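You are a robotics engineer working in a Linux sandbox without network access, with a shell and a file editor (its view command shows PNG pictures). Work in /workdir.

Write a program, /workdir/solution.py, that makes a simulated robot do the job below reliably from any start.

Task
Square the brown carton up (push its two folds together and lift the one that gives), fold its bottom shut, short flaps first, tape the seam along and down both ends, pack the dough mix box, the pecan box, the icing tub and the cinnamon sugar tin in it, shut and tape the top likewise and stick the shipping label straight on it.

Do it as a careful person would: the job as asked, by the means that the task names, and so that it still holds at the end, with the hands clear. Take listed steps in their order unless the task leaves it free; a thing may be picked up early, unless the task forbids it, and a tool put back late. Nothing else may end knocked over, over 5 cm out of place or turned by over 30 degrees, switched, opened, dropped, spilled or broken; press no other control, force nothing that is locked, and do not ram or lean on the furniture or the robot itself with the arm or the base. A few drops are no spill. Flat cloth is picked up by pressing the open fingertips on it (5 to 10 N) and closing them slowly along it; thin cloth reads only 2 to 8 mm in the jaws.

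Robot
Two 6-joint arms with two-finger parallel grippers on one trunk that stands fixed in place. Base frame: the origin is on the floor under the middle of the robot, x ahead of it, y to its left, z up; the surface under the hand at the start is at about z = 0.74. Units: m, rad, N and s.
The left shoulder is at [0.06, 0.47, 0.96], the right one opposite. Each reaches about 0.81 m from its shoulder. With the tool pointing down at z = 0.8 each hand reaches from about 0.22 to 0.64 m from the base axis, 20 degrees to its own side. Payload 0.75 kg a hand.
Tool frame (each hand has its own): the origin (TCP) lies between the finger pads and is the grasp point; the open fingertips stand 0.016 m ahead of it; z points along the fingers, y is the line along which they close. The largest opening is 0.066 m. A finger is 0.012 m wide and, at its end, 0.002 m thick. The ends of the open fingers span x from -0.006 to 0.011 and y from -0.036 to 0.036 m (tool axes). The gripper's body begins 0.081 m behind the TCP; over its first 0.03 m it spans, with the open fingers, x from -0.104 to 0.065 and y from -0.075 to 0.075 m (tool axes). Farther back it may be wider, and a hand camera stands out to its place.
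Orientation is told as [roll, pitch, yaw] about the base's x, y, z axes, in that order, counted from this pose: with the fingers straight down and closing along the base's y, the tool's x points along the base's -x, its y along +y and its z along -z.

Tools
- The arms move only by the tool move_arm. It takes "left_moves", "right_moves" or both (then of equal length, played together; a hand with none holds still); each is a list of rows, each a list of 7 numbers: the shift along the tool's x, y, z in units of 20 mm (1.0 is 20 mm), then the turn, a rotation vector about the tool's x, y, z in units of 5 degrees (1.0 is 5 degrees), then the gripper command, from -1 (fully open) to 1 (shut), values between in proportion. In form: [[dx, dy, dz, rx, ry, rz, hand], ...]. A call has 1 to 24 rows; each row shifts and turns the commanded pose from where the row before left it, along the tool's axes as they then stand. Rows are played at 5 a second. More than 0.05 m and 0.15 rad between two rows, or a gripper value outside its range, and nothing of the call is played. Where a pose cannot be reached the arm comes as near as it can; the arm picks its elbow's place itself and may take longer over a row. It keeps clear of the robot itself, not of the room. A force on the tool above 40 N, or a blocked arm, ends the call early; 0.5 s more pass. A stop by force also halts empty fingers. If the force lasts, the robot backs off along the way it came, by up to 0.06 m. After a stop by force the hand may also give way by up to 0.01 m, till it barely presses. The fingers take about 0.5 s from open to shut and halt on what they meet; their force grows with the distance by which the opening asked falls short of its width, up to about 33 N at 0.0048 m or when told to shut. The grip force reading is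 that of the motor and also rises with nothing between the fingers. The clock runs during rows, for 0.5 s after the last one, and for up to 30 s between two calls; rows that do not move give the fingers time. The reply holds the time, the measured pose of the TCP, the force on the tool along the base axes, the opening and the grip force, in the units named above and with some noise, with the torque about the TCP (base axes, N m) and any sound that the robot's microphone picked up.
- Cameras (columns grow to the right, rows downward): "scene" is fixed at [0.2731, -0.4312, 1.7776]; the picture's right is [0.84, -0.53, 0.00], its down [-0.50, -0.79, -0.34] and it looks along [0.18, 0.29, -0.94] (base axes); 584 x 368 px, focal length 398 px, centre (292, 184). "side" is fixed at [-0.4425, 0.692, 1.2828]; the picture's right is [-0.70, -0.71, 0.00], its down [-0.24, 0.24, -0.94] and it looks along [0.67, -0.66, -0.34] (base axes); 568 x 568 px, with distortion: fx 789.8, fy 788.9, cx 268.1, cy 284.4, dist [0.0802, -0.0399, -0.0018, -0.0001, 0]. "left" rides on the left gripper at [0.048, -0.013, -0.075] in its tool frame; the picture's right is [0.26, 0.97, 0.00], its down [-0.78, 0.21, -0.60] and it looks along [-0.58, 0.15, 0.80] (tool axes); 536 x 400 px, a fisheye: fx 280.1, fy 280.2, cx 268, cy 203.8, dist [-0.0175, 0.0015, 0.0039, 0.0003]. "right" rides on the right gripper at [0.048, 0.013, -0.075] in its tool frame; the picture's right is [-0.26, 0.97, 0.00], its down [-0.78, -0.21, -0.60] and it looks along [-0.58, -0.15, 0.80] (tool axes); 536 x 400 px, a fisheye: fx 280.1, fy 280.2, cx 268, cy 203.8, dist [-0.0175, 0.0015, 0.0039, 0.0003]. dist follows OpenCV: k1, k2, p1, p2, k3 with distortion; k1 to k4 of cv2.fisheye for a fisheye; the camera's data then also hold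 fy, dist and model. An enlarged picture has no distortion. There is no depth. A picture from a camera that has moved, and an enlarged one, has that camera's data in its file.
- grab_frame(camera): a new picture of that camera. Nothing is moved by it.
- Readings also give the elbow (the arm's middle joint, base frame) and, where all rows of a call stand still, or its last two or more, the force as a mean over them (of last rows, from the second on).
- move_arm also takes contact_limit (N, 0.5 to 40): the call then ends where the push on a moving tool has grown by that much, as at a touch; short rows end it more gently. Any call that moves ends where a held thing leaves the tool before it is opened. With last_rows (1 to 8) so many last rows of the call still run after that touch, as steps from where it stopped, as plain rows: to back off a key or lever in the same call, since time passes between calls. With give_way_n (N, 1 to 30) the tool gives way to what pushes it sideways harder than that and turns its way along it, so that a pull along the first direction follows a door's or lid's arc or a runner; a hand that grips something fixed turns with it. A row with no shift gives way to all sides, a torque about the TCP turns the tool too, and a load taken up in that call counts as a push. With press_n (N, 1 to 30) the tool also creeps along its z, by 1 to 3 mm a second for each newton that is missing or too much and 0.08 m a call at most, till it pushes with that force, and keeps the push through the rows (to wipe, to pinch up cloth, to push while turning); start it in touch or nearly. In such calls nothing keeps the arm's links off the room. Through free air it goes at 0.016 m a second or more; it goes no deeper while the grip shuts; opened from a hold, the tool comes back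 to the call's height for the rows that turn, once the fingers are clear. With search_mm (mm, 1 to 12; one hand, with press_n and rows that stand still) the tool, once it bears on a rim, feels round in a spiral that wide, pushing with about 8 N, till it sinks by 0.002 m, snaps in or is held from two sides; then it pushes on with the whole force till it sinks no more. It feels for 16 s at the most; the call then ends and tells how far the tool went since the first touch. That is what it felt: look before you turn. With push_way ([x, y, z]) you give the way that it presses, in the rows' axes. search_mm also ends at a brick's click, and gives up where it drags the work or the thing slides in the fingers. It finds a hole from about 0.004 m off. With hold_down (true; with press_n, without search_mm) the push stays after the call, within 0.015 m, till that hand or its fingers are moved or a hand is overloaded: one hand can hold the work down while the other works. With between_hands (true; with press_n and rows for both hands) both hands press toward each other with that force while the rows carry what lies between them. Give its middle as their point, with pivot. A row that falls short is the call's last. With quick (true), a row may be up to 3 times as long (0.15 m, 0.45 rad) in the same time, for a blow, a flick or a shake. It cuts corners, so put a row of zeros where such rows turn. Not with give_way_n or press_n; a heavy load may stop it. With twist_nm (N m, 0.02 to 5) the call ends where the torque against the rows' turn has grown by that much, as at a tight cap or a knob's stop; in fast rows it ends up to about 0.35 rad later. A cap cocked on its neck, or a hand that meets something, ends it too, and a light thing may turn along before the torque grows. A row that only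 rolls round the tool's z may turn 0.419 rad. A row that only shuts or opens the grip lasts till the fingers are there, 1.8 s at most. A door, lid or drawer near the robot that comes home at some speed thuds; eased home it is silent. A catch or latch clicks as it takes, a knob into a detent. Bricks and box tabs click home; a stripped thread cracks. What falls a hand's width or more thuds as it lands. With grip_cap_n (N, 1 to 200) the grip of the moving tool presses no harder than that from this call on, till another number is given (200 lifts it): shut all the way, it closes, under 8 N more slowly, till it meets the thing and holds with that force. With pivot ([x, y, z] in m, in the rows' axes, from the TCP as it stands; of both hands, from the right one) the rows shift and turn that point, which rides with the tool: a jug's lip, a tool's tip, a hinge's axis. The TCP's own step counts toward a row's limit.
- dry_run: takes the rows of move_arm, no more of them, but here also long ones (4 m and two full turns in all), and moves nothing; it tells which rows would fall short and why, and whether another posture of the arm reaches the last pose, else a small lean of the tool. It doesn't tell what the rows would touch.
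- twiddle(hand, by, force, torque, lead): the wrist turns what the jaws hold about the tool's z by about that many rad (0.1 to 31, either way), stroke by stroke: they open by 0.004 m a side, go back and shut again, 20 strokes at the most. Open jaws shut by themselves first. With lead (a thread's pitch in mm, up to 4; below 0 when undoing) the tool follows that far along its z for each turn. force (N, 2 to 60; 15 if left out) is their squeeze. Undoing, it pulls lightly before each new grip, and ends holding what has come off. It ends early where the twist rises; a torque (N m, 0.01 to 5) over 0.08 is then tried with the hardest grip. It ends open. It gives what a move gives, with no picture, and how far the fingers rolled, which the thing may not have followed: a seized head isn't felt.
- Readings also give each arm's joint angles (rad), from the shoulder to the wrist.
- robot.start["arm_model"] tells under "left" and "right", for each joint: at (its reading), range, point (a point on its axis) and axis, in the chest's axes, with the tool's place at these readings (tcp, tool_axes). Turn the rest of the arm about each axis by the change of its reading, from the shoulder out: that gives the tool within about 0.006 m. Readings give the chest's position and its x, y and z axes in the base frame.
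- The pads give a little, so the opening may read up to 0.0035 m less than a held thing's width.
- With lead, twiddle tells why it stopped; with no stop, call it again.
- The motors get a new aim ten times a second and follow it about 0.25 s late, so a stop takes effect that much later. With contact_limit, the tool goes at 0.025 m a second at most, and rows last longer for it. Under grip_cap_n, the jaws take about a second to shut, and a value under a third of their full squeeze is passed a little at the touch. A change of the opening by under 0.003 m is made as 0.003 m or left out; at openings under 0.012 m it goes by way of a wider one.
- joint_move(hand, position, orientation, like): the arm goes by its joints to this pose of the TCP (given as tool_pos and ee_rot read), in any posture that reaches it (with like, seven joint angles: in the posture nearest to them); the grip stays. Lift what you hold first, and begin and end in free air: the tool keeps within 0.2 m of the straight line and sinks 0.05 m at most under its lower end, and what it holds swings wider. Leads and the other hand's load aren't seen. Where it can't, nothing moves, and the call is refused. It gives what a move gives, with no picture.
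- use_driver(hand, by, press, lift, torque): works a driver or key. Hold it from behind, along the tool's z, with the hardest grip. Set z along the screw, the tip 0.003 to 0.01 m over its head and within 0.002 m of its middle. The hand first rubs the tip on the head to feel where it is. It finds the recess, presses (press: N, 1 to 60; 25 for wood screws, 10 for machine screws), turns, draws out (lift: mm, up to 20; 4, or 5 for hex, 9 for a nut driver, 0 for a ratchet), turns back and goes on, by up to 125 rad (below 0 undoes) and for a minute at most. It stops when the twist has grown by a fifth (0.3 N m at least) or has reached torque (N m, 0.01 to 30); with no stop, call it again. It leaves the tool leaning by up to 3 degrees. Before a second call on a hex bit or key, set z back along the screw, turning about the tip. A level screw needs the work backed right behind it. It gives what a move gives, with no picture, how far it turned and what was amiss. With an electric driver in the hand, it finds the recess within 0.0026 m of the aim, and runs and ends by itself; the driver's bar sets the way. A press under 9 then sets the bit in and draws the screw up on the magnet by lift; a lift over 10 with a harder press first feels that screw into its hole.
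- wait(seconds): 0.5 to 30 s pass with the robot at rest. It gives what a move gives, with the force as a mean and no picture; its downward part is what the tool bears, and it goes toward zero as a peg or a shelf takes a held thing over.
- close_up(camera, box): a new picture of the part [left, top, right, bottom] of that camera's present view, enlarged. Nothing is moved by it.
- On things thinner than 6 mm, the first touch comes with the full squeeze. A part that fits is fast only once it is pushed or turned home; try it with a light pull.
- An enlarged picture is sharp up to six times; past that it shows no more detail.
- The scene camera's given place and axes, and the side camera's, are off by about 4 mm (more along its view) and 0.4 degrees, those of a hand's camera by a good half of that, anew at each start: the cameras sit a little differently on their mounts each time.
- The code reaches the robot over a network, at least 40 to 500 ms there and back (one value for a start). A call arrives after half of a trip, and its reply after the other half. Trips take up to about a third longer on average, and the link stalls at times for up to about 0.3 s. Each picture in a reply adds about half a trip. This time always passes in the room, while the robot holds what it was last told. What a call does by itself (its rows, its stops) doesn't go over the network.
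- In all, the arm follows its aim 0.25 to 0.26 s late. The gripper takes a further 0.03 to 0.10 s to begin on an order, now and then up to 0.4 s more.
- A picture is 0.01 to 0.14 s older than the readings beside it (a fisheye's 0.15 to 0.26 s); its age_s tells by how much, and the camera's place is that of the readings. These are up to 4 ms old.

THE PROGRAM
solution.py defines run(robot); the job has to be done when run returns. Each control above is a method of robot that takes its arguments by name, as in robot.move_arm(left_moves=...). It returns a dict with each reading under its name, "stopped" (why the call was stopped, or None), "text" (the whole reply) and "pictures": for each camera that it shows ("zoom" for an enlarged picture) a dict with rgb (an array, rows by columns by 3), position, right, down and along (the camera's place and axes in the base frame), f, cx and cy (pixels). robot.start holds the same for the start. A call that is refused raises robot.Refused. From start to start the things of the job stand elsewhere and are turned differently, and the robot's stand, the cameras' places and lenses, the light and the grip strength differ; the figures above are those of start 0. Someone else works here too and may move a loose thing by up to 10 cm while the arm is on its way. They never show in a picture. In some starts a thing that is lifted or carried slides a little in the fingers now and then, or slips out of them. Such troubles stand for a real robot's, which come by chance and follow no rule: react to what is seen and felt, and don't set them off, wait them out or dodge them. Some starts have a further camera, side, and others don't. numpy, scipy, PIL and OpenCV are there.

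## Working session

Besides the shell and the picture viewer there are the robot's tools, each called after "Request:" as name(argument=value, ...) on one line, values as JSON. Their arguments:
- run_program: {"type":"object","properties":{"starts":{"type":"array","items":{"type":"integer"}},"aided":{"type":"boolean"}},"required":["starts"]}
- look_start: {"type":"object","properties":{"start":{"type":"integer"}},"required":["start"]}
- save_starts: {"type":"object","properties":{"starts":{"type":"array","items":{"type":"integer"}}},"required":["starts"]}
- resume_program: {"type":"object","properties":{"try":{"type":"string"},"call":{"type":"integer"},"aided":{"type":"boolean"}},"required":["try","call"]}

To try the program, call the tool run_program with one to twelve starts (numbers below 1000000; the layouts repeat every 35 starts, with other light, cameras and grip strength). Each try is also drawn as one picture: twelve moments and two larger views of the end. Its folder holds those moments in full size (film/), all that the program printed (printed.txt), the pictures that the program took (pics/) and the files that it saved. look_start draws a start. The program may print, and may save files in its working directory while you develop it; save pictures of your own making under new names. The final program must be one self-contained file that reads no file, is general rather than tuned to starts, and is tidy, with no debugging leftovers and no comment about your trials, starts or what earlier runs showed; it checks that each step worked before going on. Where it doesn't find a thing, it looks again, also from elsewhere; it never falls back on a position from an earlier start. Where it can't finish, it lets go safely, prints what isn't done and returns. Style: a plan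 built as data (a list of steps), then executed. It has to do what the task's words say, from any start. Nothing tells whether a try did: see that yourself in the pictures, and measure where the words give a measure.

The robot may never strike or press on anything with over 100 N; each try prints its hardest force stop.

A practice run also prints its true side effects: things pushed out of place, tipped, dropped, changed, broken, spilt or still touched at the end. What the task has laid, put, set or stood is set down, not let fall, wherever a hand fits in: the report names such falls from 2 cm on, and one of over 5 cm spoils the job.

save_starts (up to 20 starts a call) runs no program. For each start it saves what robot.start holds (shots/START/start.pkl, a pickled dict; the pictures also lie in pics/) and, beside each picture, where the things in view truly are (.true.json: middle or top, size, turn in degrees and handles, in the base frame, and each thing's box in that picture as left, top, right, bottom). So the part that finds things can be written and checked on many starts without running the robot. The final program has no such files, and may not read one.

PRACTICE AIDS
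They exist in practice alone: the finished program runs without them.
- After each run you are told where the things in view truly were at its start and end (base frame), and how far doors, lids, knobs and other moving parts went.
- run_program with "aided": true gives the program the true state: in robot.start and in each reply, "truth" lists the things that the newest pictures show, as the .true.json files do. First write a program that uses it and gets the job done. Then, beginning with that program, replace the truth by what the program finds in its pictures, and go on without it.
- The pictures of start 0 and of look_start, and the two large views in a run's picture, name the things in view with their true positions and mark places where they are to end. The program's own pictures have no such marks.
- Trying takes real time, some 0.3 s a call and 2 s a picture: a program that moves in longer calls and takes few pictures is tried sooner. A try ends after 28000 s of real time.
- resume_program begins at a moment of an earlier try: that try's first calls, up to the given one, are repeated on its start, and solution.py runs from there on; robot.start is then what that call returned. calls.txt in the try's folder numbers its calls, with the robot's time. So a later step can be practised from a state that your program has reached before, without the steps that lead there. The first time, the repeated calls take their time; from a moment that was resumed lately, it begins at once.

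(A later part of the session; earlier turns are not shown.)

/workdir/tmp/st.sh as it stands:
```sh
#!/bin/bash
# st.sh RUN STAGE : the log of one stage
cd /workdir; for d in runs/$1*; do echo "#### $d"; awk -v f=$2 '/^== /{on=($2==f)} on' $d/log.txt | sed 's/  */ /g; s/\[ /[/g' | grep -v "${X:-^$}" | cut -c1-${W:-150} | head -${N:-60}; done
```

```bash
cd /workdir; cat src/e3_eyes.py src/g_plan.py src/h_run.py
```

```text
BOARD, DECK = TABLE + 0.005, 0.833
LENS, GAZE = vec(0.048, 0, -0.075), vec(-0.27, 0, 0.96)
SURVEY_SPOTS = (0.43, -0.3), (0.43, 0.12), (0.75, -0.1)


class Thing:
    """A rigid thing: its size, where it may be, the blocks that fill it, and the colours and blocks that it is known by."""

    def __init__(self, name, size, colours, grounds, blocks=None, shown=None, signs=(), headings=(-30, 0, 30), least=0.3):
        self.name, self.size, self.colours, self.grounds = name, vec(*size), colours, grounds
        self.signs, self.headings, self.least = signs, headings, least
        self.round = size[0] == size[1]
        self.blocks = blocks or [Block(size[2] / 2 * UP, size, drum=self.round)]
        self.shown = shown or self.blocks


class Good(Thing):
    """A thing to be packed, with its weight, its waiting place on the robot's deck and its berth in the carton."""

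    def __init__(self, name, size, colour, weight, waiting, berth, shown=None):
        grounds = (BOARD, ((0.2, 0.6), (-0.1, 0.48))), (DECK, ((-0.12, 0.17), (-0.2, 0.2)))
        super().__init__(name, size, (colour,), grounds, shown=shown, headings=(0,) if size[0] == size[1] else (-60, 0, 60))
        self.weight, self.waiting, self.berth = weight, vec(*waiting, DECK), berth


GOODS = (Good('dough mix box', (0.11, 0.052, 0.068), 'yellow', 2, (0.09, -0.06), (-0.045, -0.037)),
         Good('pecan box', (0.09, 0.046, 0.052), 'green', 1, (-0.04, 0.06), (0.05, 0.04)),
         Good('icing tub', (0.054, 0.054, 0.058), 'blue', 1, (0.09, 0.06), (0.058, -0.037),
              [Block(0.054 * UP, (0.055, 0.055, 0.008), drum=True)]),
         Good('cinnamon sugar tin', (0.046, 0.046, 0.07), 'red', 1, (-0.04, -0.06), (-0.055, 0.04)))
FLAT = Thing('carton', (0.281, 0.41, 0.012), ('card',), [(TABLE, ((0.25, 0.65), (-0.5, 0.05)))],
             [Block(0.006 * UP, (0.281, 0.402, 0.011)), Block(0.006 * UP, (WALL, 0.411, 0.011))])
FEEDER = Thing('label feeder', (0.118, 0.12, 0.075), ('black',), [(TABLE, ((0.42, 0.75), (-0.12, 0.35)))],
               [Block(0.0375 * UP, (0.118, 0.12, 0.075)), Block((-0.026, 0, 0.075), (0.114, 0.076, 0))], signs=(1, -1))
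GUN_BLOCKS = [Block((0.0365, 0.008, 0.029), (0.11, 0.11, 0.05), drum=True), Block((-0.087, -0.017, 0.029), (0.132, 0.02, 0.034)),
              Block((0.125, -0.04, 0.029), (0.07, 0.05, 0.058))]
GUN = Thing('tape gun', (0.31, 0.13, 0.058), ('orange', 'red'), [(TABLE, ((0.3, 0.7), (-0.85, -0.3))), (TABLE, ((0.2, 0.7), (-0.45, 0.15)))],
            GUN_BLOCKS, GUN_BLOCKS[:2], headings=range(-180, 180, 30), least=0.47)


def around(point, radius):
    return [(value - radius, value + radius) for value in point[:2]]


def locate(thing, views, level, region):
    """The foot and the heading of a thing on a level within x and y limits, or None where the pictures don't show it."""
    rough = spot(views, thing.colours, level + 0.8 * thing.size[2], 0.58 * thing.size[:2].min(), 0.032 * (-1 in thing.signs), region)
    reach = np.linalg.norm(thing.size)
    crops = [Crop(view, evidence(view, thing.colours), rough, 0.8 * reach) for view in views]
    steps = 0.08 * reach, 0.08 * reach, 10 * (not thing.round)
    x, seen, gainsaid, _ = fit(crops, laid(thing.shown, level), [(*rough[:2], a) for a in thing.headings], steps, thing.signs)
    if seen < 0.6 or gainsaid > 0.25: log('  ', thing.name, x, '%.2f %.2f' % (seen, gainsaid))
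    return (vec(*x[:2], level), x[2]) if seen > thing.least and gainsaid < 0.42 else None


def fit_sleeve(crops, prior):
    def sleeve(x, y, facing, angle):
        return Sleeve((x, y), facing, np.clip(angle, 1, 140), prior.beyond)

    guesses = [(*prior.at(along)[:2], prior.facing, angle) for along in (0, -0.06, 0.06) for angle in (90, 45, 5)]
    x, *shares = fit(crops, lambda *x: [wall.corners() for wall in sleeve(*x).walls()], guesses, (0.02, 0.02, 8, 10))
    return sleeve(*x), *shares


def fit_carton(crops, prior):
    def carton(x, y, facing, *angles):
        return Carton((x, y, prior.c[2]), facing, np.clip(angles, -90, 95))

    def shape(shear, *numbers):
        box = carton(*numbers)
        skew = np.eye(3) + np.tan(shear * DEG) * np.outer(box.v, box.u)
        return [(block.corners() - box.c) @ skew + box.c for block in box.walls() + box.flaps()]

    guesses = [(0, *prior.c[:2], prior.facing + turned, *prior.angles.values()) for turned in (0, -20, 20)]
    guesses.append((0, *prior.c[:2], prior.facing, 30, 30, 30, 30))
    x, *shares = fit(crops, shape, guesses, (4, 0.02, 0.02, 8, 16, 16, 16, 16), pull=vec(8, 0, 0, 0, 8, 8, 8, 8))
    return carton(*x[1:]), *shares


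class Eyes:
    """Finds the things of the job, and keeps the arms' picture of the room up to date."""

    def __init__(self, arms):
        self.arms, self.room, self.cameras = arms, arms.room, Cameras(arms)
        self.places, self.edge, self.overhead, self.labelled = {}, None, None, False

    def park(self, *hands):
        for hand in hands:
            self.arms.travel(hand, PARK)

    def survey(self):
        """Look at the table from several postures, learn how far hands and cameras are from their readings, and take stock."""
        arms, cameras = self.arms, self.cameras
        self.room['unknown'] = [Block((0.45, 0, 0.79), (0.7, 1.6, 0.12)), Block((0.8, 0, 0.95), (0.36, 1.6, 0.6))]
        self.park(*arms.hands)
        shots = [cameras.shoot('scene', vec(x, y, TABLE), 0.2) for x, y in SURVEY_SPOTS]
        for hand in arms.hands:
            for q in SURVEY:
                arms.travel(hand, q)
                shots.append(cameras.shoot(hand.name))
            self.park(hand)
        shots.append(cameras.shoot('right'))
        self.shots = shots
        if not cameras.calibrate(shots):
            raise Unfinished('the pictures do not agree with each other')
        views = [cameras.develop(shot) for shot in shots]
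        grid, pale = votes(views, ('pale', 'card'), TABLE, ((0.15, 0.45), (-0.6, 0.4)))
        self.edge = grid[0, 3 + np.argmax(pale.mean(0)[6:] - pale.mean(0)[:-6]), 0]
        self.furnish()
        for thing in (FLAT, GUN, FEEDER, *GOODS):
            self.find(thing, arms.right if thing in (FLAT, GUN) else arms.left, *thing.grounds, views=views)
        self.note_board()
        del self.room['unknown']

    def note_board(self):
        middle = np.mean([self.places[good.name][0] for good in GOODS], axis=0)
        self.room['board'] = [Block(-0.003 * UP, (0.21, 0.16, 0.005)).moved(middle, self.places[GOODS[0].name][1] - 3)]

    def furnish(self):
        """Put the table into the room, and keep the arms from its far part, where the leaflet stands."""
        self.room['table'] = [Block((self.edge + 0.5, 0, TABLE - 0.1), (1.02, 3, 0.2))]
        self.room['leaflet'] = [Block((self.edge + 0.62, 0, 0.85), (0.4, 1.6, 0.9), turn(vec(0, 1, 0), 20))]

    def peek(self, hand, point, distance, sides):
        """A picture of a point by a hand's camera, from the first of some sides that the arm can look from."""
        def path(side, lean, more):
            R = frame(leaning(heading(side), lean), x=heading(side))
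            return [holding(point, R, OPEN, offset=LENS + (distance + more) * GAZE)]

        self.arms.enter(self.arms.choose(hand, path, choices(sides, (35, 50, 20, 65), (0, 0.05, -0.05)), gap=0.04))
        return self.cameras.look(hand.name)

    def find(self, thing, hand, *grounds, views=None):
        """Locate a thing on the first of some grounds that shows it; where none does, a hand looks from elsewhere."""
        for side in (None, 180, 180 - 50 * hand.side, 180 + 50 * hand.side):
            for level, region in grounds:
                middle, radius = vec(*np.mean(region, axis=1), level), np.ptp(region, axis=1).max() / 2 + thing.size.max() / 2
                try:
                    near = self.cameras.look(hand.name) if side is None and not views else side and self.peek(
                        hand, middle, 0.32, (side, side + 25, side - 25, 90 * hand.side))
                except Unfinished:
                    continue
                found = locate(thing, [near, self.cameras.look('scene', middle, radius)] if near else views, level, region)
                if found:
                    return self.note(thing, *found)
        raise Unfinished('the %s is not to be seen' % thing.name)

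    def note(self, thing, foot, facing):
        self.places[thing.name] = foot, facing
        self.room[thing.name] = [block.moved(foot, facing) for block in thing.blocks]
        return foot, facing

    def again(self, thing, hand):
        """Locate a thing where it was last seen, or else anywhere that it may have got to."""
        foot = self.places[thing.name][0]
        return self.find(thing, hand, (foot[2], around(foot, 0.12)), *thing.grounds)

    def watch(self, point, radius, free):
        """Pictures of a point from above and by both hands; those that are free look from their own sides."""
        self.park(*free)
        self.overhead = self.cameras.look('scene', point, radius)
        views = [self.overhead]
        for hand in self.arms.hands:
            if hand in free and not len(hand.load):
                with contextlib.suppress(Unfinished):
                    views.append(self.peek(hand, point, 0.46, hand.side * vec(130, 115, 145)))
            elif np.linalg.norm(hand.p + hand.R @ LENS - point) > 0.24 and not len(hand.load):
                views.append(self.cameras.look(hand.name))
        crops = [Crop(view, evidence(view, ('card', 'orange')), point, 1.1 * radius) for view in views]
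        for crop in crops:
            crop.values[(crop.ground[..., 1] > 0.2) & (crop.values > 0)] = 0
        return crops, views

    def carton(self, free, *priors):
        """The carton seen anew, lying or standing, as the one of some earlier states that suits the pictures best."""
        crops, views = self.watch(np.mean([prior.middle() for prior in priors], axis=0), max(prior.RADIUS for prior in priors), free)
        fits = [(fit_sleeve if isinstance(prior, Sleeve) else fit_carton)(crops, prior) for prior in priors]
        found, seen, gainsaid, missed = min(fits, key=lambda result: 2 * result[2] + result[3])
        for f in fits: keep(type(f[0]).__name__, views, np.r_[f[0].c[:2], f[0].facing, f[0].angle if isinstance(f[0], Sleeve) else list(f[0].angles.values())], *f[1:])
        if any(not hand.weight for hand in free) and (seen < 0.4 or gainsaid > (0.3 if self.labelled else 0.12) or missed > 0.36):
            raise Unfinished('the carton is not to be seen as it should be')
        return found

    def taped(self, box):
        """Whether the last look at the carton showed tape all along its seam."""
        view = self.overhead
        grid = np.array([[box.at(along, across, 0.004) for across in np.linspace(-0.01, 0.01, 9)] for along in np.linspace(-0.11, 0.11, 23)])
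        orange = cv2.remap(view.masks['orange'].astype(np.float32), view.project(grid).astype(np.float32), None, cv2.INTER_LINEAR)
        log('   seam', ''.join('%d' % (9 * v) for v in orange.mean(1)))
        return np.mean(orange.mean(1) > 0.5) > 0.9

    def label(self, edge, facing, droop):
        """The middle of the label's near end and its heading, as it lies on the carton or droops over it; None if it isn't there."""
        def shape(x, y, facing, droop):
            ahead, aside = heading(facing), 0.039 * heading(facing + 90)
            bends = np.cumsum([vec(x, y, edge[2])] + [0.0385 * leaning(-ahead, 90 - part * droop) for part in (0.75, 1, 1.1)], axis=0)
            return [np.array([a - aside, a + aside, b - aside, b + aside]) for a, b in zip(bends, bends[1:])]

        middle = np.concatenate(shape(*edge[:2], facing, droop)).mean(0)
        view = self.cameras.look('scene', middle, 0.15)
        white = view.masks['pale'].astype(np.float32) - (view.masks['card'] | view.masks['orange'])
        x, seen, gainsaid, _ = fit([Crop(view, white, middle, 0.1)], shape, [(*edge[:2], facing, droop)], (0.008, 0.008, 6, droop / 5))
        keep('label', [view], x, seen, gainsaid)
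        return (vec(*x[:2], edge[2]), x[2]) if seen > 0.5 and gainsaid < 0.1 else None


TAPING = (Job.look,), (Job.fetch_gun,), (Job.tape,), (Job.return_gun,), (Job.check_tape,)
PLAN = [('look round', (Job.survey,)),
        *(('set the %s aside' % good.name, (Job.relay, good)) for good in GOODS),
        ('square the carton', (Job.line_up,), (Job.unfold,), (Job.overbend,)),
        ('stand it bottom up', (Job.stand_up,)),
        ('fold the bottom', (Job.fold_short,), (Job.fold_long,)),
        ('tape the bottom', *TAPING),
        ('turn the carton to face the robot', (Job.swivel,)),
        ('lay it on its side', (Job.tip_over,)),
        ('stand it top up', (Job.stand_up,)),
        ('open the top wide', (Job.splay,)),
        *(('pack the %s' % good.name, (Job.pack, good)) for good in GOODS),
        ('fold the top', (Job.fold_short,), (Job.fold_long,)),
        ('tape the top', *TAPING),
        ('stick the label on', (Job.fetch_label,), (Job.lay_label,)),
        ('press the label down', (Job.smooth_label,)),
        ('take the hands away', (Job.let_go,))]


def run(robot):
    job = Job(robot)
    for k, (name, *steps) in enumerate(PLAN):
        mishap = job.carry_out(steps)
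        if mishap:
            job.carry_out(PLAN[-1][1:])
            print('Could not %s: %s.' % (name, mishap))
            print('Not done: %s.' % '; '.join(stage[0] for stage in PLAN[k:-1] or PLAN[k:]))
            return
    print('The carton is packed, taped and labelled.')
```

```bash
cd /workdir; cat src/b_arms.py src/d_carton.py; sed -n 1,177p src/dev.py | cut -c1-170 | head -c 9000
```

```text
class Unfinished(Exception):
    """A step could not be completed."""


OPEN, SHUT = -1.0, 1.0
NO_PUSH, NO_LOAD = np.zeros(3), np.zeros((0, 4))
TIP = vec(0.004, 0, 0.016)
STIFFNESS = vec(68, 900, 900, 100, 400, 40)
MOST_GIVE, MOST_TWIST = 0.068, 0.114
STICTION = vec(2, 0, 7, 4, 4.5, 2.5) / 1000, vec(0, 27, 0, 0, 0, 0) / 1000
SAG = vec(0, 4, 7, 0, 0, 0) / 1000, vec(0, 30, 0, 0, 0, 0) / 1000


def jaw(width):
    """The gripper command for an opening."""
    return float(np.clip(1 - 2 * width / 0.066, -1, 1))


class Pose:
    """A wanted place and axes of a tool, with its grip (None: as it is) and the force it is to exert."""

    def __init__(self, p, R, grip=None, push=NO_PUSH):
        self.p, self.R, self.grip, self.push = np.array(p, float), np.array(R, float), grip, np.array(push, float)

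    def but(self, shift=0.0, **changes):
        return Pose(**{**vars(self), 'p': self.p + shift, **changes})

    def toward(self, other, part):
        return Pose(self.p + (other.p - self.p) * part, self.R @ rotmat(rotvec(self.R.T @ other.R) * part),
                    self.grip if other.grip is None else other.grip, self.push + (other.push - self.push) * part)


def holding(point, R, grip=None, push=NO_PUSH, offset=TIP):
    """The pose that brings the fingertips, or another point given in the tool's frame, to a point of the room."""
    return Pose(point - R @ offset, R, grip, push)


class Hand:
    """One arm: its readings, the pose it is meant to have, and the command that makes up for its soft joints."""

    def __init__(self, name, start):
        self.name, self.side = name, 1 if name == 'left' else -1
        self.carry()
        self.nominal = self.chain = Chain(start['arm_model'][name], np.array(start['chest position']))
        self.read(start)
        self.goal, self.goal_q = Pose(self.p, self.R, OPEN), self.q
        self.aim_p, self.aim_R = self.p, TOOL_DOWN
        self.way, self.trim = np.zeros(6), np.zeros(6)

    def carry(self, load=NO_LOAD, weight=0, point=(0, 0, 0)):
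        """Tell what is held: balls that fill it, its weight and the point that does its work, in the tool's frame."""
        self.load, self.weight, self.point = load, weight, vec(*point)

    def lag(self):
        """How far the working point is behind its wanted place."""
        return self.goal.p - self.p + (self.goal.R - self.R) @ self.point

    def read(self, reply):
        n = self.name
        R = Rotation.from_euler('xyz', reply[n + '_ee_rot']).as_matrix() @ TOOL_DOWN
        self.q = self.nominal.nearest(reply[n + '_tool_pos'], R, np.array(reply[n + '_joint angles'])[JOINTS])[0]
        self.p, self.R = self.chain.forward(self.q)[:2]
        self.force = np.array(reply[n + '_ft_force'])
        self.width = reply[n + '_gripper_width']

    def halted(self):
        self.aim_p, self.aim_R = self.nominal.forward(self.q)[:2]
        self.goal, self.goal_q = Pose(self.p, self.R, self.goal.grip), self.q

    def most(self, point, force):
        """How many times a force can be exerted at a point, before the soft first joint has to be sent too far beyond it."""
        arm = (point - self.chain.shoulder) * (1, 1, 0)
        return STIFFNESS[0] * min(MOST_TWIST, MOST_GIVE / np.linalg.norm(arm)) / max(1e-3, abs(np.cross(arm, force)[2]))

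    def command(self, pose, q):
        """The joint angles to ask for, so that the arm comes to rest in a pose."""
        change = q - self.goal_q
        self.way = np.clip(self.way + change / 0.002, -1, 1)
        self.trim = self.trim * np.exp(-np.abs(change).max() / 0.5)
        self.goal, self.goal_q = pose, q
        strain = self.chain.torques(q, pose.push * min(1, self.most(pose.p, pose.push)), self.point)
        if self.weight:
            strain += self.chain.torques(q, self.weight * UP, self.load[:, :3].mean(0))
        strain /= STIFFNESS
        out = np.linalg.norm((pose.p - 0.15 * pose.R[:, 2] - self.chain.shoulder)[:2])
        return q + (STICTION[0] + STICTION[1] * out) * self.way - SAG[0] - SAG[1] * out + self.trim + strain

    def row(self, pose):
        """The row of move_arm that leads on to a pose."""
        p, R, _, _ = self.nominal.forward(self.command(pose, self.chain.nearest(pose.p, pose.R, self.goal_q)[0]))
        shift, twist = self.aim_R.T @ (p - self.aim_p), rotvec(self.aim_R.T @ R)
        part = 1 / max(1, np.linalg.norm(shift) / 0.049, np.linalg.norm(twist) / 0.148)
        self.aim_p, self.aim_R = self.aim_p + self.aim_R @ shift * part, self.aim_R @ rotmat(twist * part)
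        return [float(v) for v in (*shift * part / 0.02, *twist * part / (5 * DEG), pose.grip)]

    def correct(self):
        """Take the present lag of the joints into the next commands."""
        lag = self.goal_q - self.q
        self.way = np.where(np.abs(lag) > 0.002, np.sign(lag), self.way)
        self.trim = np.clip(self.trim + lag, -0.06, 0.06)


class Arms:
    """Moves the hands through poses given in the base frame."""

    def __init__(self, robot):
        self.robot = robot
        self.left, self.right = self.hands = Hand('left', robot.start), Hand('right', robot.start)
        self.reply, self.heard = robot.start, ''

    def take(self, reply):
        self.reply = reply
        self.heard += ' '.join(line for line in reply['text'].split('\n') if line.startswith('heard'))
        for hand in self.hands:
            hand.read(reply)
        return reply['stopped'] or ('out of reach' if 'out of reach' in reply['text'] else None)

    def play(self, paths, **options):
        """Play equally long lists of poses, one pose a row. Returns why it was stopped, if it was."""
        for first in range(0, len(next(iter(paths.values()))), 24):
            rows = {hand.name + '_moves': [hand.row(pose) for pose in path[first:first + 24]]
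                    for hand, path in paths.items()}
            stopped = self.take(self.robot.move_arm(**rows, **options))
            if stopped:
                for hand in self.hands:
                    hand.halted()
                return stopped
        return None

    def jump(self, hand, q):
        """Go to a posture by the joints. Tells whether the robot found a way."""
        before = copy.copy(hand)
        q = hand.command(Pose(*hand.chain.forward(q)[:2], hand.goal.grip), q)
        hand.aim_p, hand.aim_R, _, _ = hand.nominal.forward(q)
        angles = Rotation.from_matrix(hand.aim_R @ TOOL_DOWN.T).as_euler('xyz')
        try:
            stopped = self.take(self.robot.joint_move(hand=hand.name, position=hand.aim_p.tolist(),
                                                      orientation=angles.tolist(), like=np.insert(q, 2, 0).tolist()))
        except self.robot.Refused:
            vars(hand).update(vars(before))
            return False
        if stopped:
            for each in self.hands:
                each.halted()
            raise Unfinished('the %s arm was stopped on its way: %s' % (hand.name, stopped))
        return True

    def move(self, left=None, right=None, step=0.03, spin=6.0, **options):
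        """Go through waypoints on straight lines; both hands pass theirs together."""
        ways = {h: (w if isinstance(w, list) else [w]) for h, w in zip(self.hands, (left, right)) if w is not None}
        paths = {h: [h.goal] for h in ways}
        for k in range(max(len(w) for w in ways.values())):
            legs = {h: (paths[h][-1], w[min(k, len(w) - 1)]) for h, w in ways.items()}
            n = int(np.ceil(max(max(1, np.linalg.norm(b.p - a.p) / step, np.linalg.norm(b.push - a.push) / 4,
                                    np.linalg.norm(rotvec(a.R.T @ b.R)) / (spin * DEG)) for a, b in legs.values())))
            for h, (a, b) in legs.items():
                paths[h] += [a.toward(b, i / n) for i in range(1, n + 1)]
        return self.play({h: path[1:] for h, path in paths.items()}, **options)

    def go(self, hand, way, **options):
        return self.move(**{hand.name: way}, **options)

    def settle(self, *hands, within=0.002):
        """Bring hands that are in free air onto their poses."""
        for _ in range(3):
            off = [h for h in hands if np.linalg.norm(h.lag()) > within]
            if not off:
                return
            for hand in off:
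                hand.correct()
            self.play({h: [h.goal] for h in off})

    def feel(self, hand, way, most):
        """Creep along a direction till the hand comes no farther. Returns how far it got, or None."""
        give = (hand.chain.torques(hand.q, way, hand.point) ** 2 / STIFFNESS).sum()
        stride, margin = np.clip(8 * give, 0.0015, 0.004), np.clip(6 * give, 0.001, 0.0028)
        first, lag = hand.goal, []
        for gone in np.arange(stride, most + stride, stride):
            if self.go(hand, first.but(way * gone)):
                return (hand.p - first.p) @ way
            lag.append(hand.lag() @ way)
            if lag[-1] - min(lag) > margin:
                gone -= lag[-1] - min(lag)
                self.go(hand, first.but(way * gone))
                return gone
        return None

    def grip(self, hand, value, **options):
        return self.play({hand: [hand.goal.but(grip=value)] * 2}, **options)

    def wait(self, seconds):
        self.take(self.robot.wait(seconds=seconds))


HALF_LONG, HALF_WIDE, WALL, FLAP = 0.122, 0.087, 0.111, 0.085
LEFT, RIGHT, FAR, NEAR = SIDES = (1, 0), (-1, 0), (0, 1), (0, -1)


def folds(angle):
    """The four folds of the carton's cross-section, from the middle of a long wall: along this wall, and away from it."""
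    rise = 0.17 * vec(-np.cos(angle * DEG), np.sin(angle * DEG))
    return np.array([(0.12, 0), (-0.12, 0), rise - (0.12, 0), rise + (0.12, 0)])


class Sleeve:
    """The lying carton: the middle of its lower wall, its heading, the angle it is opened to, and its far flaps' length."""

    RADIUS = 0.33

    def __init__(self, centre, facing, angle, beyond=FLAP):
        self.c, self.facing, self.angle, self.beyond = vec(*centre[:2], TABLE), facing, angle, beyond
        self.v, self.u = heading(facing), heading(facing + 90)

    def at(self, along, up=0.0, across=0.0):
        return self.c + along * self.u + up * UP + across * self.v

    def middle(self):
        return self.at(-0.04, 0.05)

    def outer_folds(self, across):
        """A point on the left and one on the right fold of the flat carton."""
        return np.array([self.at(0.12, 0, across), self.at(-0.29, 0, across)])

    def slid(self, shift, turned=0):
        """The carton shifted, and turned about the middle that it has while flat."""
        return Sleeve(self.at(-0.085) + shift + 0.085 * heading(self.facing + turned + 90), self.facing + turned, self.angle, self.beyond)

    def near(self, other):
        return abs(self.facing - other.facing) < 4 and np.all(np.abs((self.c - other.c) @ np.array([self.u, self.v]).T) < (0.007, 0.012))

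    def walls(self):
        corners = [self.at(along, up + 0.004, (self.beyond - FLAP) / 2) for along, up in folds(self.angle)]
        blocks = []
        for a, b in zip(corners, corners[1:] + corners[:1]):
            along = unit(b - a)
            normal = np.cross(self.v, along)
            blocks.append(Block((a + b) / 2 + 0.002 * normal, (WALL + FLAP + self.beyond, np.linalg.norm(b - a), 0.004),
                                np.column_stack([self.v, along, normal])))
        return blocks

    def flaps(self):
        return []


class Carton:
    """The standing carton: the middle of its upper rim, its heading and the angles of its upper flaps (90 is shut)."""

    RADIUS = 0.28

    def __init__(self, centre, facing, angles=(0, 0, 0, 0)):
        self.c, self.facing, self.angles = np.array(centre, float), facing, dict(zip(SIDES, angles))
        self.v, self.u = heading(facing), heading(facing + 90)
        self.R = np.column_stack([self.v, self.u, UP])

    def at(self, along, across=0.0, up=0.0):
        return self.c + along * self.u + across * self.v + up * UP

    def middle(self):
        return self.at(0, 0, -0.03)

    def near(self, other):
        return abs(self.facing - other.facing) < 5 and np.linalg.norm(self.c - other.c) < 0.012

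    def tipped(self):
        """The shut carton, once it is laid on its far wall."""
        return Sleeve(self.at(0, 0.053), self.facing, 90, 0)

    def out(self, side):
        return side[0] * self.u + side[1] * self.v

    def flap(self, side, angle):
        """The middle of a flap's hinge, the direction from there to its edge, and its outer normal."""
        out, cos, sin = self.out(side), np.cos(angle * DEG), np.sin(angle * DEG)
        hinge = self.at(side[0] * HALF_LONG, side[1] * HALF_WIDE, -0.004 * abs(side[0]))
        return hinge, UP * cos - out * sin, out * cos + UP * sin

    def on(self, side, angle, radius, off=0.002):
        hinge, along, normal = self.flap(side, angle)
        return hinge + radius * along + off * normal

    def walls(self):
        height = self.c[2] - TABLE
        floor = [Block(self.at(0, 0, 0.002 - height), (0.17, 0.24, 0.004), self.R)] * int(height < WALL + FLAP / 2)
        return floor + [Block(self.at(a * HALF_LONG, b * HALF_WIDE, -height / 2),
                              (0.178 if a else 0.004, 0.248 if b else 0.004, height), self.R) for a, b in SIDES]

    def flaps(self):
        blocks = []
        for side, angle in self.angles.items():
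            hinge, along, normal = self.flap(side, angle)
            blocks.append(Block(hinge + FLAP / 2 * along, (FLAP, 0.162 if side[0] else 0.24, 0.004),
                                np.column_stack([along, np.cross(normal, along), normal])))
        return blocks


np.set_printoptions(precision=4, suppress=True, linewidth=200)
LOG=open('log.txt','a'); J=None; CAM='side'
def log(*a): print(*a,file=LOG,flush=True)
def truth(r,name):
    for t in r.get('truth',[]):
        if t['name']==name: return t
def brief(T):
    o=[]
    for t in T:
        n=t['name']
        if n=='brown carton': o.append('BOX%.0f,%.0f,%.0f/y%.0f/t%s'%(*np.array(t['centre'])*1000,t['yaw'],t['tilt']))
        elif 'now' in t and (abs(t['now'])>2.5 and 'back wall' not in n and 'right wall' not in n): o.append(''.join(w[0] if w!='back' else 'K' for w in n.split()[2:]).re
        elif n in [g.name for g in GOODS] and isinstance(J.box,Carton) and t['centre'][0]>0.2: o.append('%s%.0f,%.0f,%.0f/%s'%(n[:3],*((np.array(t['centre'])-J.box.c)@J.b
        elif n=='shipping label' and (len(J.left.load) and not J.left.weight or abs(t['centre'][2]-0.815)>0.002): o.append('LAB%.0f,%.0f,%.0f/y%.0f/t%s'%(*np.array(t['cen
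        elif n=='label feeder': o.append('FEED%.0f,%.0f/y%.0f'%(*np.array(t['centre'][:2])*1000,t['yaw']))
        elif "gun" in n and isinstance(J.box,Carton) and (t['tilt'] or len(J.right.load)): o.append('GUN%.0f,%.0f,%.0f/t%s'%(*((np.array(t['centre'])-J.box.c)@J.box.R*100
    return ' '.join(sorted(o))
def short(o): return '('+','.join('' if isinstance(x,Hand) else short(x[-1:]) if isinstance(x,list) else short(x) if isinstance(x,tuple) else 'S%.0f,%.0f,%.0f'%(*(x.c-J.b
def note(tag,*ways):
    log(tag,' | '.join('%s %s m%.2f'%(w.hand.name[0],short(w.option),w.merit) for w in ways))
def see(tag,cam='side',P=None,half=0.24):
    A=J.arms; T=[]
    if cam:
        if cam=='side' and not has_side(): cam='scene'
        V=VIEWS.get(cam) or VIEWS.setdefault(cam,look(cam)); P=vec(0.4,-0.17,0.92) if P is None else P
        h=half*V.f[0]/np.linalg.norm(P-V.p); c=V.project(P); H,W=V.rgb.shape[:2]; h=min(h,H/2-1); c=np.clip(c,h,vec(W,H)-h)
        T=A.robot.close_up(camera=cam,box=[float(x) for x in (*(c-h),*(c+h))]).get('truth',[])
    else: T=A.reply.get('truth',[])
    s=f"{tag} #{CALLS[0]} "
    for h in A.hands:
        t=str(np.round((h.p-h.goal.p)*1000).astype(int))
        if h.side>0 and np.linalg.norm(h.p-PREV[0])<0.001: continue
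        if h.side>0: PREV[0]=h.p
        if np.abs(h.q-PARK).max()>0.1: s+=f"|{h.name[0]} e{np.round((h.p-h.goal.p)*1000).astype(int)} F{np.round(h.force).astype(int)} w{h.width*1000:.1f} "
    b=brief(T).split(); new=[x for x in b if x not in LAST]; LAST[:]=b or LAST
    log(s,A.heard.replace('heard: ','*'),' '.join(new)); A.heard=''
FEEL=[]; PREV=[0]; VIEWS={}; CALLS=[0]; LAST=[]
TRUE={}
class Counted:
    def __init__(s,r): s.r=r; s.start=r.start; s.Refused=r.Refused
    def __getattr__(s,n):
        def f(**k):
            try: r=getattr(s.r,n)(**k)
            except s.Refused as e:
                if n=='joint_move': log('  REFUSED',str(e)[:230],np.round(np.array(k['like'])[JOINTS]/DEG).astype(int),'from',np.round((J.left if k['hand']=='left' else J
                raise
            CALLS[0]+=1
            TRUE.update({t['name']:dict(t,call=CALLS[0]) for t in r.get('truth',[])}); return r
        return f
import pickle,io,zlib,base64,traceback
def freeze(o):
    class P(pickle.Pickler):
        def persistent_id(s,x):
            if isinstance(x,Counted): return 'ROBOT'
            if isinstance(x,type) and globals().get(x.__name__) is x and x is not Rotation: return x.__name__
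    f=io.BytesIO(); P(f).dump(o); return zlib.compress(f.getvalue(),3)
def thaw(b,robot=None):
    class U(pickle.Unpickler):
        def persistent_load(s,n): return robot if n=='ROBOT' else globals()[n]
    return U(io.BytesIO(zlib.decompress(b))).load()
def keep(tag,views,x,*rest):
    log('  ',tag,np.round(x,3),np.round(rest,2),'|',' '.join(w for w in brief([t for t in TRUE.values() if t['call']>CALLS[0]-25]).split() if w[:3] in ('BOX','LAB') or w[
    bare=[copy.copy(v) for v in views]
    for v in bare: v.masks=None
    open('view_%04d_%s.pk'%(CALLS[0],tag),'wb').write(freeze(dict(views=bare,x=x,true={n:t for n,t in TRUE.items() if t['call']>CALLS[0]-25},box=J.box)))
def checkpoint(k):
    E=J.eyes; shots=vars(E).pop('shots',None)
    if shots: dump('cal',errors=E.cameras.errors,shots=shots); showcal(E)
    E.overhead=None; E.cameras.scene.rgb=E.cameras.scene.rgb*0; r=J.arms.reply; J.arms.reply=None
    open('state_%02d.pk'%k,'wb').write(freeze((CALLS[0],J))); J.arms.reply=r
def begin(robot,state=None):
    global J
    if state: CALLS[0],J=thaw(base64.b64decode(state),Counted(robot)); J.arms.reply=robot.start; [vars(J).setdefault(k,v) for k,v in dict(held={},taped=False,gun_place=No
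    else: J=Job(Counted(robot))
    return J
ATT=[4]
def failed(e):
    print(CALLS[0],e)
    tb=traceback.extract_tb(e.__traceback__)[1:]
    log('UNF #%d'%CALLS[0],str(e).replace('a move was stopped: stopped in ','')[:90],'@',' '.join('%s:%d'%(f.name,f.lineno) for f in tb)); see('failed')
def steps(first,last):
    for k in range(first,min(last+1,len(PLAN))):
        name,*actions=PLAN[k]; log('==',k,name,'#%d'%CALLS[0])
        if J.carry_out(actions): log('GAVE UP',name); ATTEMPTS>1 and J.carry_out(PLAN[-1][1:]); return
        checkpoint(k+1)
def resync(robot,calls):
    J.arms.take(robot.start); CALLS[0]=calls
    for h in J.arms.hands: h.halted()
def why(A,hand,make,options,touch=(),ignore=(),width=0.0,gap=0.02):
    out=[]
    for o in options:
        P=make(*o[1:]); w=np.maximum(width,[0.033*(1-p.grip) for p in P])
        for fl in (0,1):
            q,room=hand.chain.inverse(np.array([p.p for p in P]),np.array([p.R for p in P]),fl)
            g=A.gaps(hand,q,w,touch,ignore); j=np.abs(np.diff(q,axis=0)).max(initial=0)
            names=[n for n in A.room if n not in ignore and A.gaps(hand,q,w,touch,[m for m in A.room if m!=n]).min()<0.003]
            sc=min((room.min()-0.07)/0.2,(np.abs(q[:,4]).min()-0.2)/0.2,g.min()/gap,(1-j)*3)
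            out.append((sc,'%s fl%d room %.2f@%d q5 %.0f@%d jump %.2f gap %.0f@%d %s q%s'%(o[1:],fl,room.min(),room.argmin(),np.abs(q[:,4]).min()/DEG,np.abs(q[:,4]).argmi
    for s in sorted(out,reverse=True)[:4]: log('   ',s[1])
_choose=Mover.choose
def choose(A,hand,make,options,**k):
    try: return _choose(A,hand,make,options,**k)
    except Unfinished: why(A,hand,make,options,**k); raise
Mover.choose=choose
def look(c): return View(J.arms.robot.grab_frame(camera=c)['pictures'][c])
def has_side():
    if 'side' not in VIEWS:
        try: VIEWS['side']=look('side')
        except J.arms.robot.Refused: VIEWS['side']=None
    return VIEWS['side'] is not None
def gun_rel(tag):
    h=J.right; see(tag,P=h.p,half=0.2); r=J.arms.robot.grab_frame(camera='right'); g=truth(r,'red tape gun')
    if g: log('   gun',g['yaw'],g['tilt'],'in tool',np.round((np.array(g['centre'])-h.p)@h.R*1000),'slant',round(np.arccos(-h.R[2,2])/DEG),'w',h.width)
def tell(tag,cam=None,half=0.13):
    A=J.arms; h=J.right; B=J.box; P=h.p+h.R@h.point
    T=A.reply.get('truth',[])
    if cam:
        V=VIEWS.get(cam) or VIEWS.setdefault(cam,look(cam)); c=V.project(P+0.03*UP); k=half*V.f[0]/np.linalg.norm(P-V.p); H,W=V.rgb.shape[:2]; c=np.clip(c,k,vec(W,H)-k)
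        T=A.robot.close_up(camera=cam,box=[float(x) for x in (*(c-k),*(c+k))]).get('truth',[])
    b=brief(T).split(); new=[x for x in b if x not in LAST]; LAST[:]=b or LAST
    log('%s #%d vuz%s lag%s w%.1f'%(tag,CALLS[0],np.round((P-B.c)@B.R*1000).astype(int),np.round(h.lag()@B.R*1000).astype(int),h.width*1000),A.heard.replace('heard: ','*'

import pickle
def dump(name,**k):
    def plain(o):
        if isinstance(o,View): return dict(vars(o),VIEW=1)
        if isinstance(o,(list,tuple)): return [plain(x) for x in o]
        if isinstance(o,dict): return {a:plain(b) for a,b in o.items()}
        return o
    pickle.dump(plain(k),open(name+'.pkl','wb'))
def showcal(E):
    log(' cal',*['%s %s'%(n[0],np.round(e[:6]/DEG,1)) for n,e in E.cameras.errors.items() if n!='scene'],'edge %.3f'%E.edge)
def unplain(o):
    if isinstance(o,dict) and 'VIEW' in o: V=View.__new__(View); vars(V).update(o); return V
    if isinstance(o,list): return [unplain(x) for x in o]
    if isinstance(o,dict): return {a:unplain(b) for a,b in o.items()}
    return o
FINE=[]
_play=Arms.play
def fine_play(A,paths,**o):
    if not any(a<=CALLS[0]<b for a,b,_ in FINE): return _play(A,paths,**o)
    n=FINE[0][2]
    for k in range(0,len(next(iter(paths.values()))),n):
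        r=_play(A,{h:P[k:k+n] for h,P in paths.items()},**o); PREV[0]=0; see(' ',None); gives()
        if r: log(r[:90]); return r
Arms.play=fine_play
def walls():
    B=J.box; E=J.eyes; E.park(*J.arms.hands)
    for h in J.arms.hands:
        out=h.side*B.u; P=B.c+out*HALF_LONG-0.03*UP
        def path(side,lean,more):
            R=frame(leaning(heading(side),lean),x=heading(side)); return [holding(P,R,OPEN,offset=LENS+(0.25+more)*GAZE)]
        b=bearing(out)
        try: J.arms.enter(J.arms.choose(h,path,choices((b,b-25,b+25,b-45,b+45),(70,55,40),(0,0.05,-0.05)),gap=0.03)); J.arms.robot.grab_frame(camera=h.name)
        except
```

```bash
cd /workdir; N=40 tmp/st.sh 128_start140 17; N=24 tmp/st.sh 128_start125 17; N=16 tmp/st.sh 128_start115 17; N=14 tmp/st.sh 128_start115 7
```

```text
#### runs/128_start140
== 17 fold the top #783
 Carton [0.39 -0.181 46.96 0. 3.36 -20.52 -23.56 ] [0.9 0.04 0.15] | BOX457,-118,797/y-43/t90 Ft-21 Kt-24 lw92
approach r (8,12) m1.97 | l (58) m1.98
 Carton [0.39 -0.181 46.96 0. 3.36 -20.52 -22.6 ] [0.7 0.04 0.03] | BOX457,-118,797/y-43/t90 Ft-21 Kt-24 lw92
shorts #805 |l e[1 -1 5] F[-4 9 7] w65.4 |r e[3 -2 3] F[2 -1 8] w66.0 lb90 lt98 rt96
wedged #808 |l e[-1 0 -2] F[4 -13 -8] w65.4 |r e[3 -1 3] F[3 -1 8] w65.7 Fb90 Kb90 lt74 rt108
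 Carton [0.39 -0.181 46.96 95. 95. -20.04 -22.6 ] [0.87 0.03 0.17] | BOX457,-118,797/y-43/t90 Ft-21 Kt-24 lw92
S3 l (70,1) m1.71 | r (35,210) m1.97
pinch #824 |l e[-2 0 -2] F[-4 6 3] w2.4 |r e[4 -2 1] F[3 -1 6] w65.4 Ft-20 rt109
bent #826 |l e[7 1 20] F[-7 22 18] w18.9 |r e[12 -16 0] F[2 -9 4] w64.5 BOX451,-123,798/y-35/t90 Ft20 cin40,-66,-69/0 dou-39,-68,-70/0 ici-44,36,-75/0
UNF #831 row 4 (right hand): the force on the tool passed its limit at 44 N (the readings are from @ fold_long:1587 go:1208 move:1205
failed #832 |l e[0 0 0] F[1 2 0] w6.0 |r e[0 0 0] F[-2 -1 0] w0.0 BOX452,-116,797/y-33/t90 Ft42 Kt-17 cin48,-62,-69/0 dou-32,-67,-70/0 ici-39,37,-75/0
 Carton [0.398 -0.191 56.96 94.96 94.96 17.04 -16.08 ] [0.85 0.05 0.19] | BOX457,-120,797/y-33/t90 Ft15 Kt-18 lw92
approach r (8,12) m1.97 | l (58) m1.98
 Carton [0.397 -0.192 56.96 94.96 94.96 16.08 -15.12 ] [0.76 0.03 0.08] | BOX457,-120,797/y-33/t90 Ft15 Kt-18 lw92
shorts #863 |l e[1 -1 4] F[-4 11 7] w66.0 |r e[1 0 1] F[2 0 6] w66.0 BOX457,-120,797/y-33/t90 Ft15 Kt-18 cin42,-62,-69/0 dou-39,-53,-70/0 ici-28,51,-7
wedged #866 |l e[-1 -1 -3] F[3 -15 -6] w66.0 |r e[-1 1 2] F[2 0 6] w65.7 Kb90 rb90 rt103
 Carton [0.4 -0.195 55.2 95. 95. 14.48 -16.08 ] [0.76 0.04 0.23] | BOX457,-120,797/y-33/t90 Ft15 Kt-18 lw92
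S3 l (70,1) m1.55 | r (35,210) m1.98
pinch #882 |l e[1 0 -1] F[-4 12 5] w2.4 |r e[-1 1 0] F[0 -1 6] w65.7 Ft16 cin46,-57,-69/0 dou-36,-49,-70/0 ici-28,54,-75/0 lt100 pec50,47,-78/0
bent #884 |l e[5 3 6] F[-4 16 14] w3.0 |r e[-1 -1 0] F[-1 -1 5] w65.4 BOX458,-124,798/y-34/t90 Ft54 cin43,-59,-68/1 dou-39,-51,-69/1 ici-29,53,-75/0 p
near #891 |l e[4 2 0] F[2 -6 0] w2.4 |r e[2 -1 3] F[0 -3 9] w0.0 BOX459,-121,797/y-35/t90 Ft40 Kt88 cin44,-60,-69/0 dou-37,-51,-70/0 ici-25,52,-75/0 l
released #896 |l e[-1 0 -4] F[2 -13 -8] w30.3 |r e[-3 8 6] F[-6 1 16] w0.0 Ft29 Kt90 rb90
held #904 |l e[1 -3 13] F[-1 1 14] w66.0 |r e[0 -1 -2] F[1 1 -7] w0.0 Fb90 Ft90 lb90
#### runs/128_start125
== 17 fold the top #747
 Carton [0.397 -0.18 45.76 -2.56 5.28 -17.16 -25. ] [0.89 0.03 0.09] | BOX451,-121,797/y-44/t90 Ft-21 Kt-25 lw92
approach r (8,12) m1.97 | l (58) m1.98
 Carton [0.396 -0.181 46.48 -2.56 5.28 -18.12 -25. ] [0.68 0.04 0.03] | BOX451,-121,797/y-44/t90 Ft-21 Kt-25 lw92
shorts #770 |l e[0 -1 4] F[-4 8 7] w66.0 |r e[3 -2 4] F[2 -1 8] w66.0 cin30,-53,-69/0 dou-48,-45,-70/0 ici-41,61,-75/0 lb90 lt97 pec32,54,-78/0 rt97
wedged #773 |l e[0 0 -2] F[4 -12 -5] w66.0 |r e[3 -2 2] F[2 0 6] w66.0 Fb90 Kb90 lt55 rt108
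 Carton [0.397 -0.18 46.72 95. 95. -17.16 -25. ] [0.86 0.02 0.08] | BOX451,-121,797/y-44/t90 Ft-21 Kt-25 lw92
S3 l (70,1) m1.71 | r (35,210) m1.98
pinch #789 |l e[-2 -1 -1] F[-6 9 5] w2.4 |r e[-1 1 0] F[-1 0 3] w65.9 Ft-18 cin28,-54,-69/0 dou-49,-45,-70/0 ici-40,62,-75/0 lt54 pec34,53,-78/0 rt107
UNF #790 row 22 (left hand): the arm was blocked; the commanded pose is now the measured one @ fold_long:1581 go:1208 move:1205
failed #791 |l e[0 0 0] F[2 -4 0] w14.0 |r e[0 0 0] F[0 -1 0] w62.4 BOX449,-129,798/y-35/t90 Ft7 cin29,-64,-69/0 dou-49,-66,-70/0 ici-55,41,-75/0 lb90
 Carton [0.402 -0.198 52.96 95. 95. 0.76 -24.04 ] [0.8 0.05 0.13] | BOX452,-133,797/y-37/t90 Kt-25 lw92
approach r (8,12) m1.97 | l (58) m1.98
 Carton [0.402 -0.198 53.92 95. 95. 0.76 -24.04 ] [0.71 0.03 0.07] | BOX452,-133,797/y-37/t90 Kt-25 lw92
shorts #820 |l e[0 -1 4] F[-4 9 6] w65.6 |r e[2 -1 2] F[2 1 5] w66.0 BOX452,-133,797/y-37/t90 dou-46,-47,-70/0 ici-37,60,-75/0 lt97 lw92 pec36,51,-78/
wedged #823 |l e[0 1 -2] F[3 -15 -6] w65.6 |r e[0 1 1] F[-3 -1 5] w65.7 Kb90 lt96 rt105
 Carton [0.403 -0.198 53.44 95. 95. 0.76 -24.04 ] [0.75 0.04 0.13] | BOX452,-133,797/y-37/t90 Kt-25 lw92
S3 l (70,1) m1.56 | r (35,210) m1.98
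pinch #839 |l e[0 1 -3] F[-4 9 5] w2.4 |r e[0 0 0] F[-1 -1 4] w65.7 cin31,-54,-69/0 dou-47,-46,-70/0 ici-37,61,-75/0
bent #841 |l e[2 2 3] F[-6 18 10] w2.7 |r e[1 -1 0] F[-2 -2 4] w65.5 BOX453,-134,797/y-37/t90 Ft57 cin31,-56,-69/0 ici-38,60,-75/0 lw92 pec35,51,-78/0
near #848 |l e[2 3 -2] F[4 -13 -1] w2.4 |r e[1 -1 3] F[0 -2 9] w0.0 BOX454,-133,797/y-38/t90 Ft40 Kt88 ici-35,59,-75/0 lb90 lt90 lw91 pec39,50,-78/0 r
released #853 |l e[-1 1 -4] F[2 -14 -8] w30.4 |r e[-3 7 6] F[-4 -2 19] w0.0 Ft31 Kt90 cin31,-57,-69/0 dou-47,-47,-70/0 rb90
held #861 |l e[2 -3 11] F[-1 6 13] w66.0 |r e[-1 -1 -1] F[0 1 -6] w0.0 BOX455,-133,797/y-38/t90 Fb90 Ft90 ici-34,58,-75/0 lb90
#### runs/128_start115
== 17 fold the top #810
 Carton [0.392 -0.183 46.48 -2.96 3.44 -22. -22.96 ] [0.91 0.04 0.09] | BOX453,-114,798/y-43/t90 Ft-23 Kt-24 lw92
approach r (8,12) m1.98 | l (58) m1.98
 Carton [0.391 -0.183 47.2 -2.96 4.08 -22.48 -22. ] [0.7 0.04 0.05] | BOX453,-114,798/y-43/t90 Ft-23 Kt-24 lw92
shorts #833 |l e[1 -2 5] F[-3 9 7] w65.8 |r e[5 -3 3] F[3 1 8] w66.0 BOX453,-114,797/y-43/t90 cin46,-52,-69/0 dou-36,-45,-70/0 ici-28,63,-75/0 lb90 lt
wedged #836 |l e[0 0 -1] F[3 -12 -7] w65.8 |r e[-1 3 2] F[2 1 6] w65.7 Fb90 Kb90 lt94 rt106
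 Carton [0.392 -0.183 46.48 95. 95. -21.04 -22.96 ] [0.81 0.03 0.11] | BOX453,-114,797/y-43/t90 Ft-23 Kt-24 lw92
S3 l (70,1) m1.48 | r (28,210) m1.93
pinch #852 |l e[-1 0 -2] F[-7 8 4] w2.5 |r e[-1 2 1] F[1 2 5] w65.4 Ft-22 rt107
bent #854 |l e[7 3 7] F[-4 14 13] w3.7 |r e[-1 -1 0] F[-1 -2 4] w65.0 BOX455,-120,798/y-44/t90 Ft52 cin42,-55,-68/1 dou-39,-47,-69/1 ici-30,60,-75/0 l
near #861 |l e[5 2 0] F[3 -9 -6] w2.5 |r e[0 -1 3] F[-1 -2 10] w0.0 BOX456,-115,797/y-43/t90 Ft40 Kt88 cin46,-55,-69/0 dou-37,-49,-70/0 ici-26,59,-75/
released #866 |l e[0 -1 -2] F[3 -11 -7] w30.4 |r e[-2 7 7] F[-4 0 18] w0.0 BOX456,-116,797/y-43/t90 Ft29 Kt90 dou-37,-50,-70/0 ici-26,58,-75/0 rb90
held #874 |l e[0 -5 14] F[-2 5 15] w66.0 |r e[-1 -2 -1] F[2 0 -7] w0.0 Fb90 Ft90 lb90
#### runs/128_start115
== 7 fold the bottom #388
approach r (8,12) m1.98 | l (58) m1.98
 Carton [0.404 -0.184 48.72 -2.4 4.32 0. 0.48 ] [0.73 0.03 0.1 ] | BOX347,-245,881/y-41/t90 Kb-3
shorts #400 |l e[1 0 5] F[0 -3 8] w65.8 |r e[4 -5 4] F[3 0 7] w65.8 BOX349,-247,881/y-42/t90 Kb-3 lb99 lw89 rb97
wedged #403 |l e[-1 0 -2] F[3 -13 -2] w65.8 |r e[-1 2 2] F[0 -1 7] w65.5 lb102 rb102
 Carton [0.405 -0.188 47.76 95. 95. -0.96 1.44 ] [0.72 0.04 0.2 ] | BOX348,-247,881/y-42/t90 Kb-3 lw89
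S3 l (52,1) m1.90 | r (35,210) m1.99
pinch #419 |l e[1 -1 0] F[-2 5 2] w2.5 |r e[-1 2 0] F[0 0 6] w65.4 BOX348,-247,881/y-41/t90 lb104
bent #421 |l e[3 1 5] F[-2 13 5] w3.2 |r e[-1 2 -1] F[-1 -1 5] w65.4 Kb58
near #428 |l e[6 5 0] F[6 -16 -1] w2.5 |r e[1 0 5] F[1 -2 9] w0.0 BOX356,-243,881/y-40/t90 Fb86 Kb40 lb90 rb89
released #433 |l e[-1 0 -4] F[4 -16 -2] w29.7 |r e[-4 9 7] F[-5 0 12] w0.0 BOX374,-252,881/y-37/t90 Fb90 Kb34 lw92 rb90
held #441 |l e[0 -3 13] F[-1 2 14] w65.7 |r e[-1 -2 -2] F[1 2 -8] w0.0 BOX373,-254,881/y-37/t90 Kb90
```

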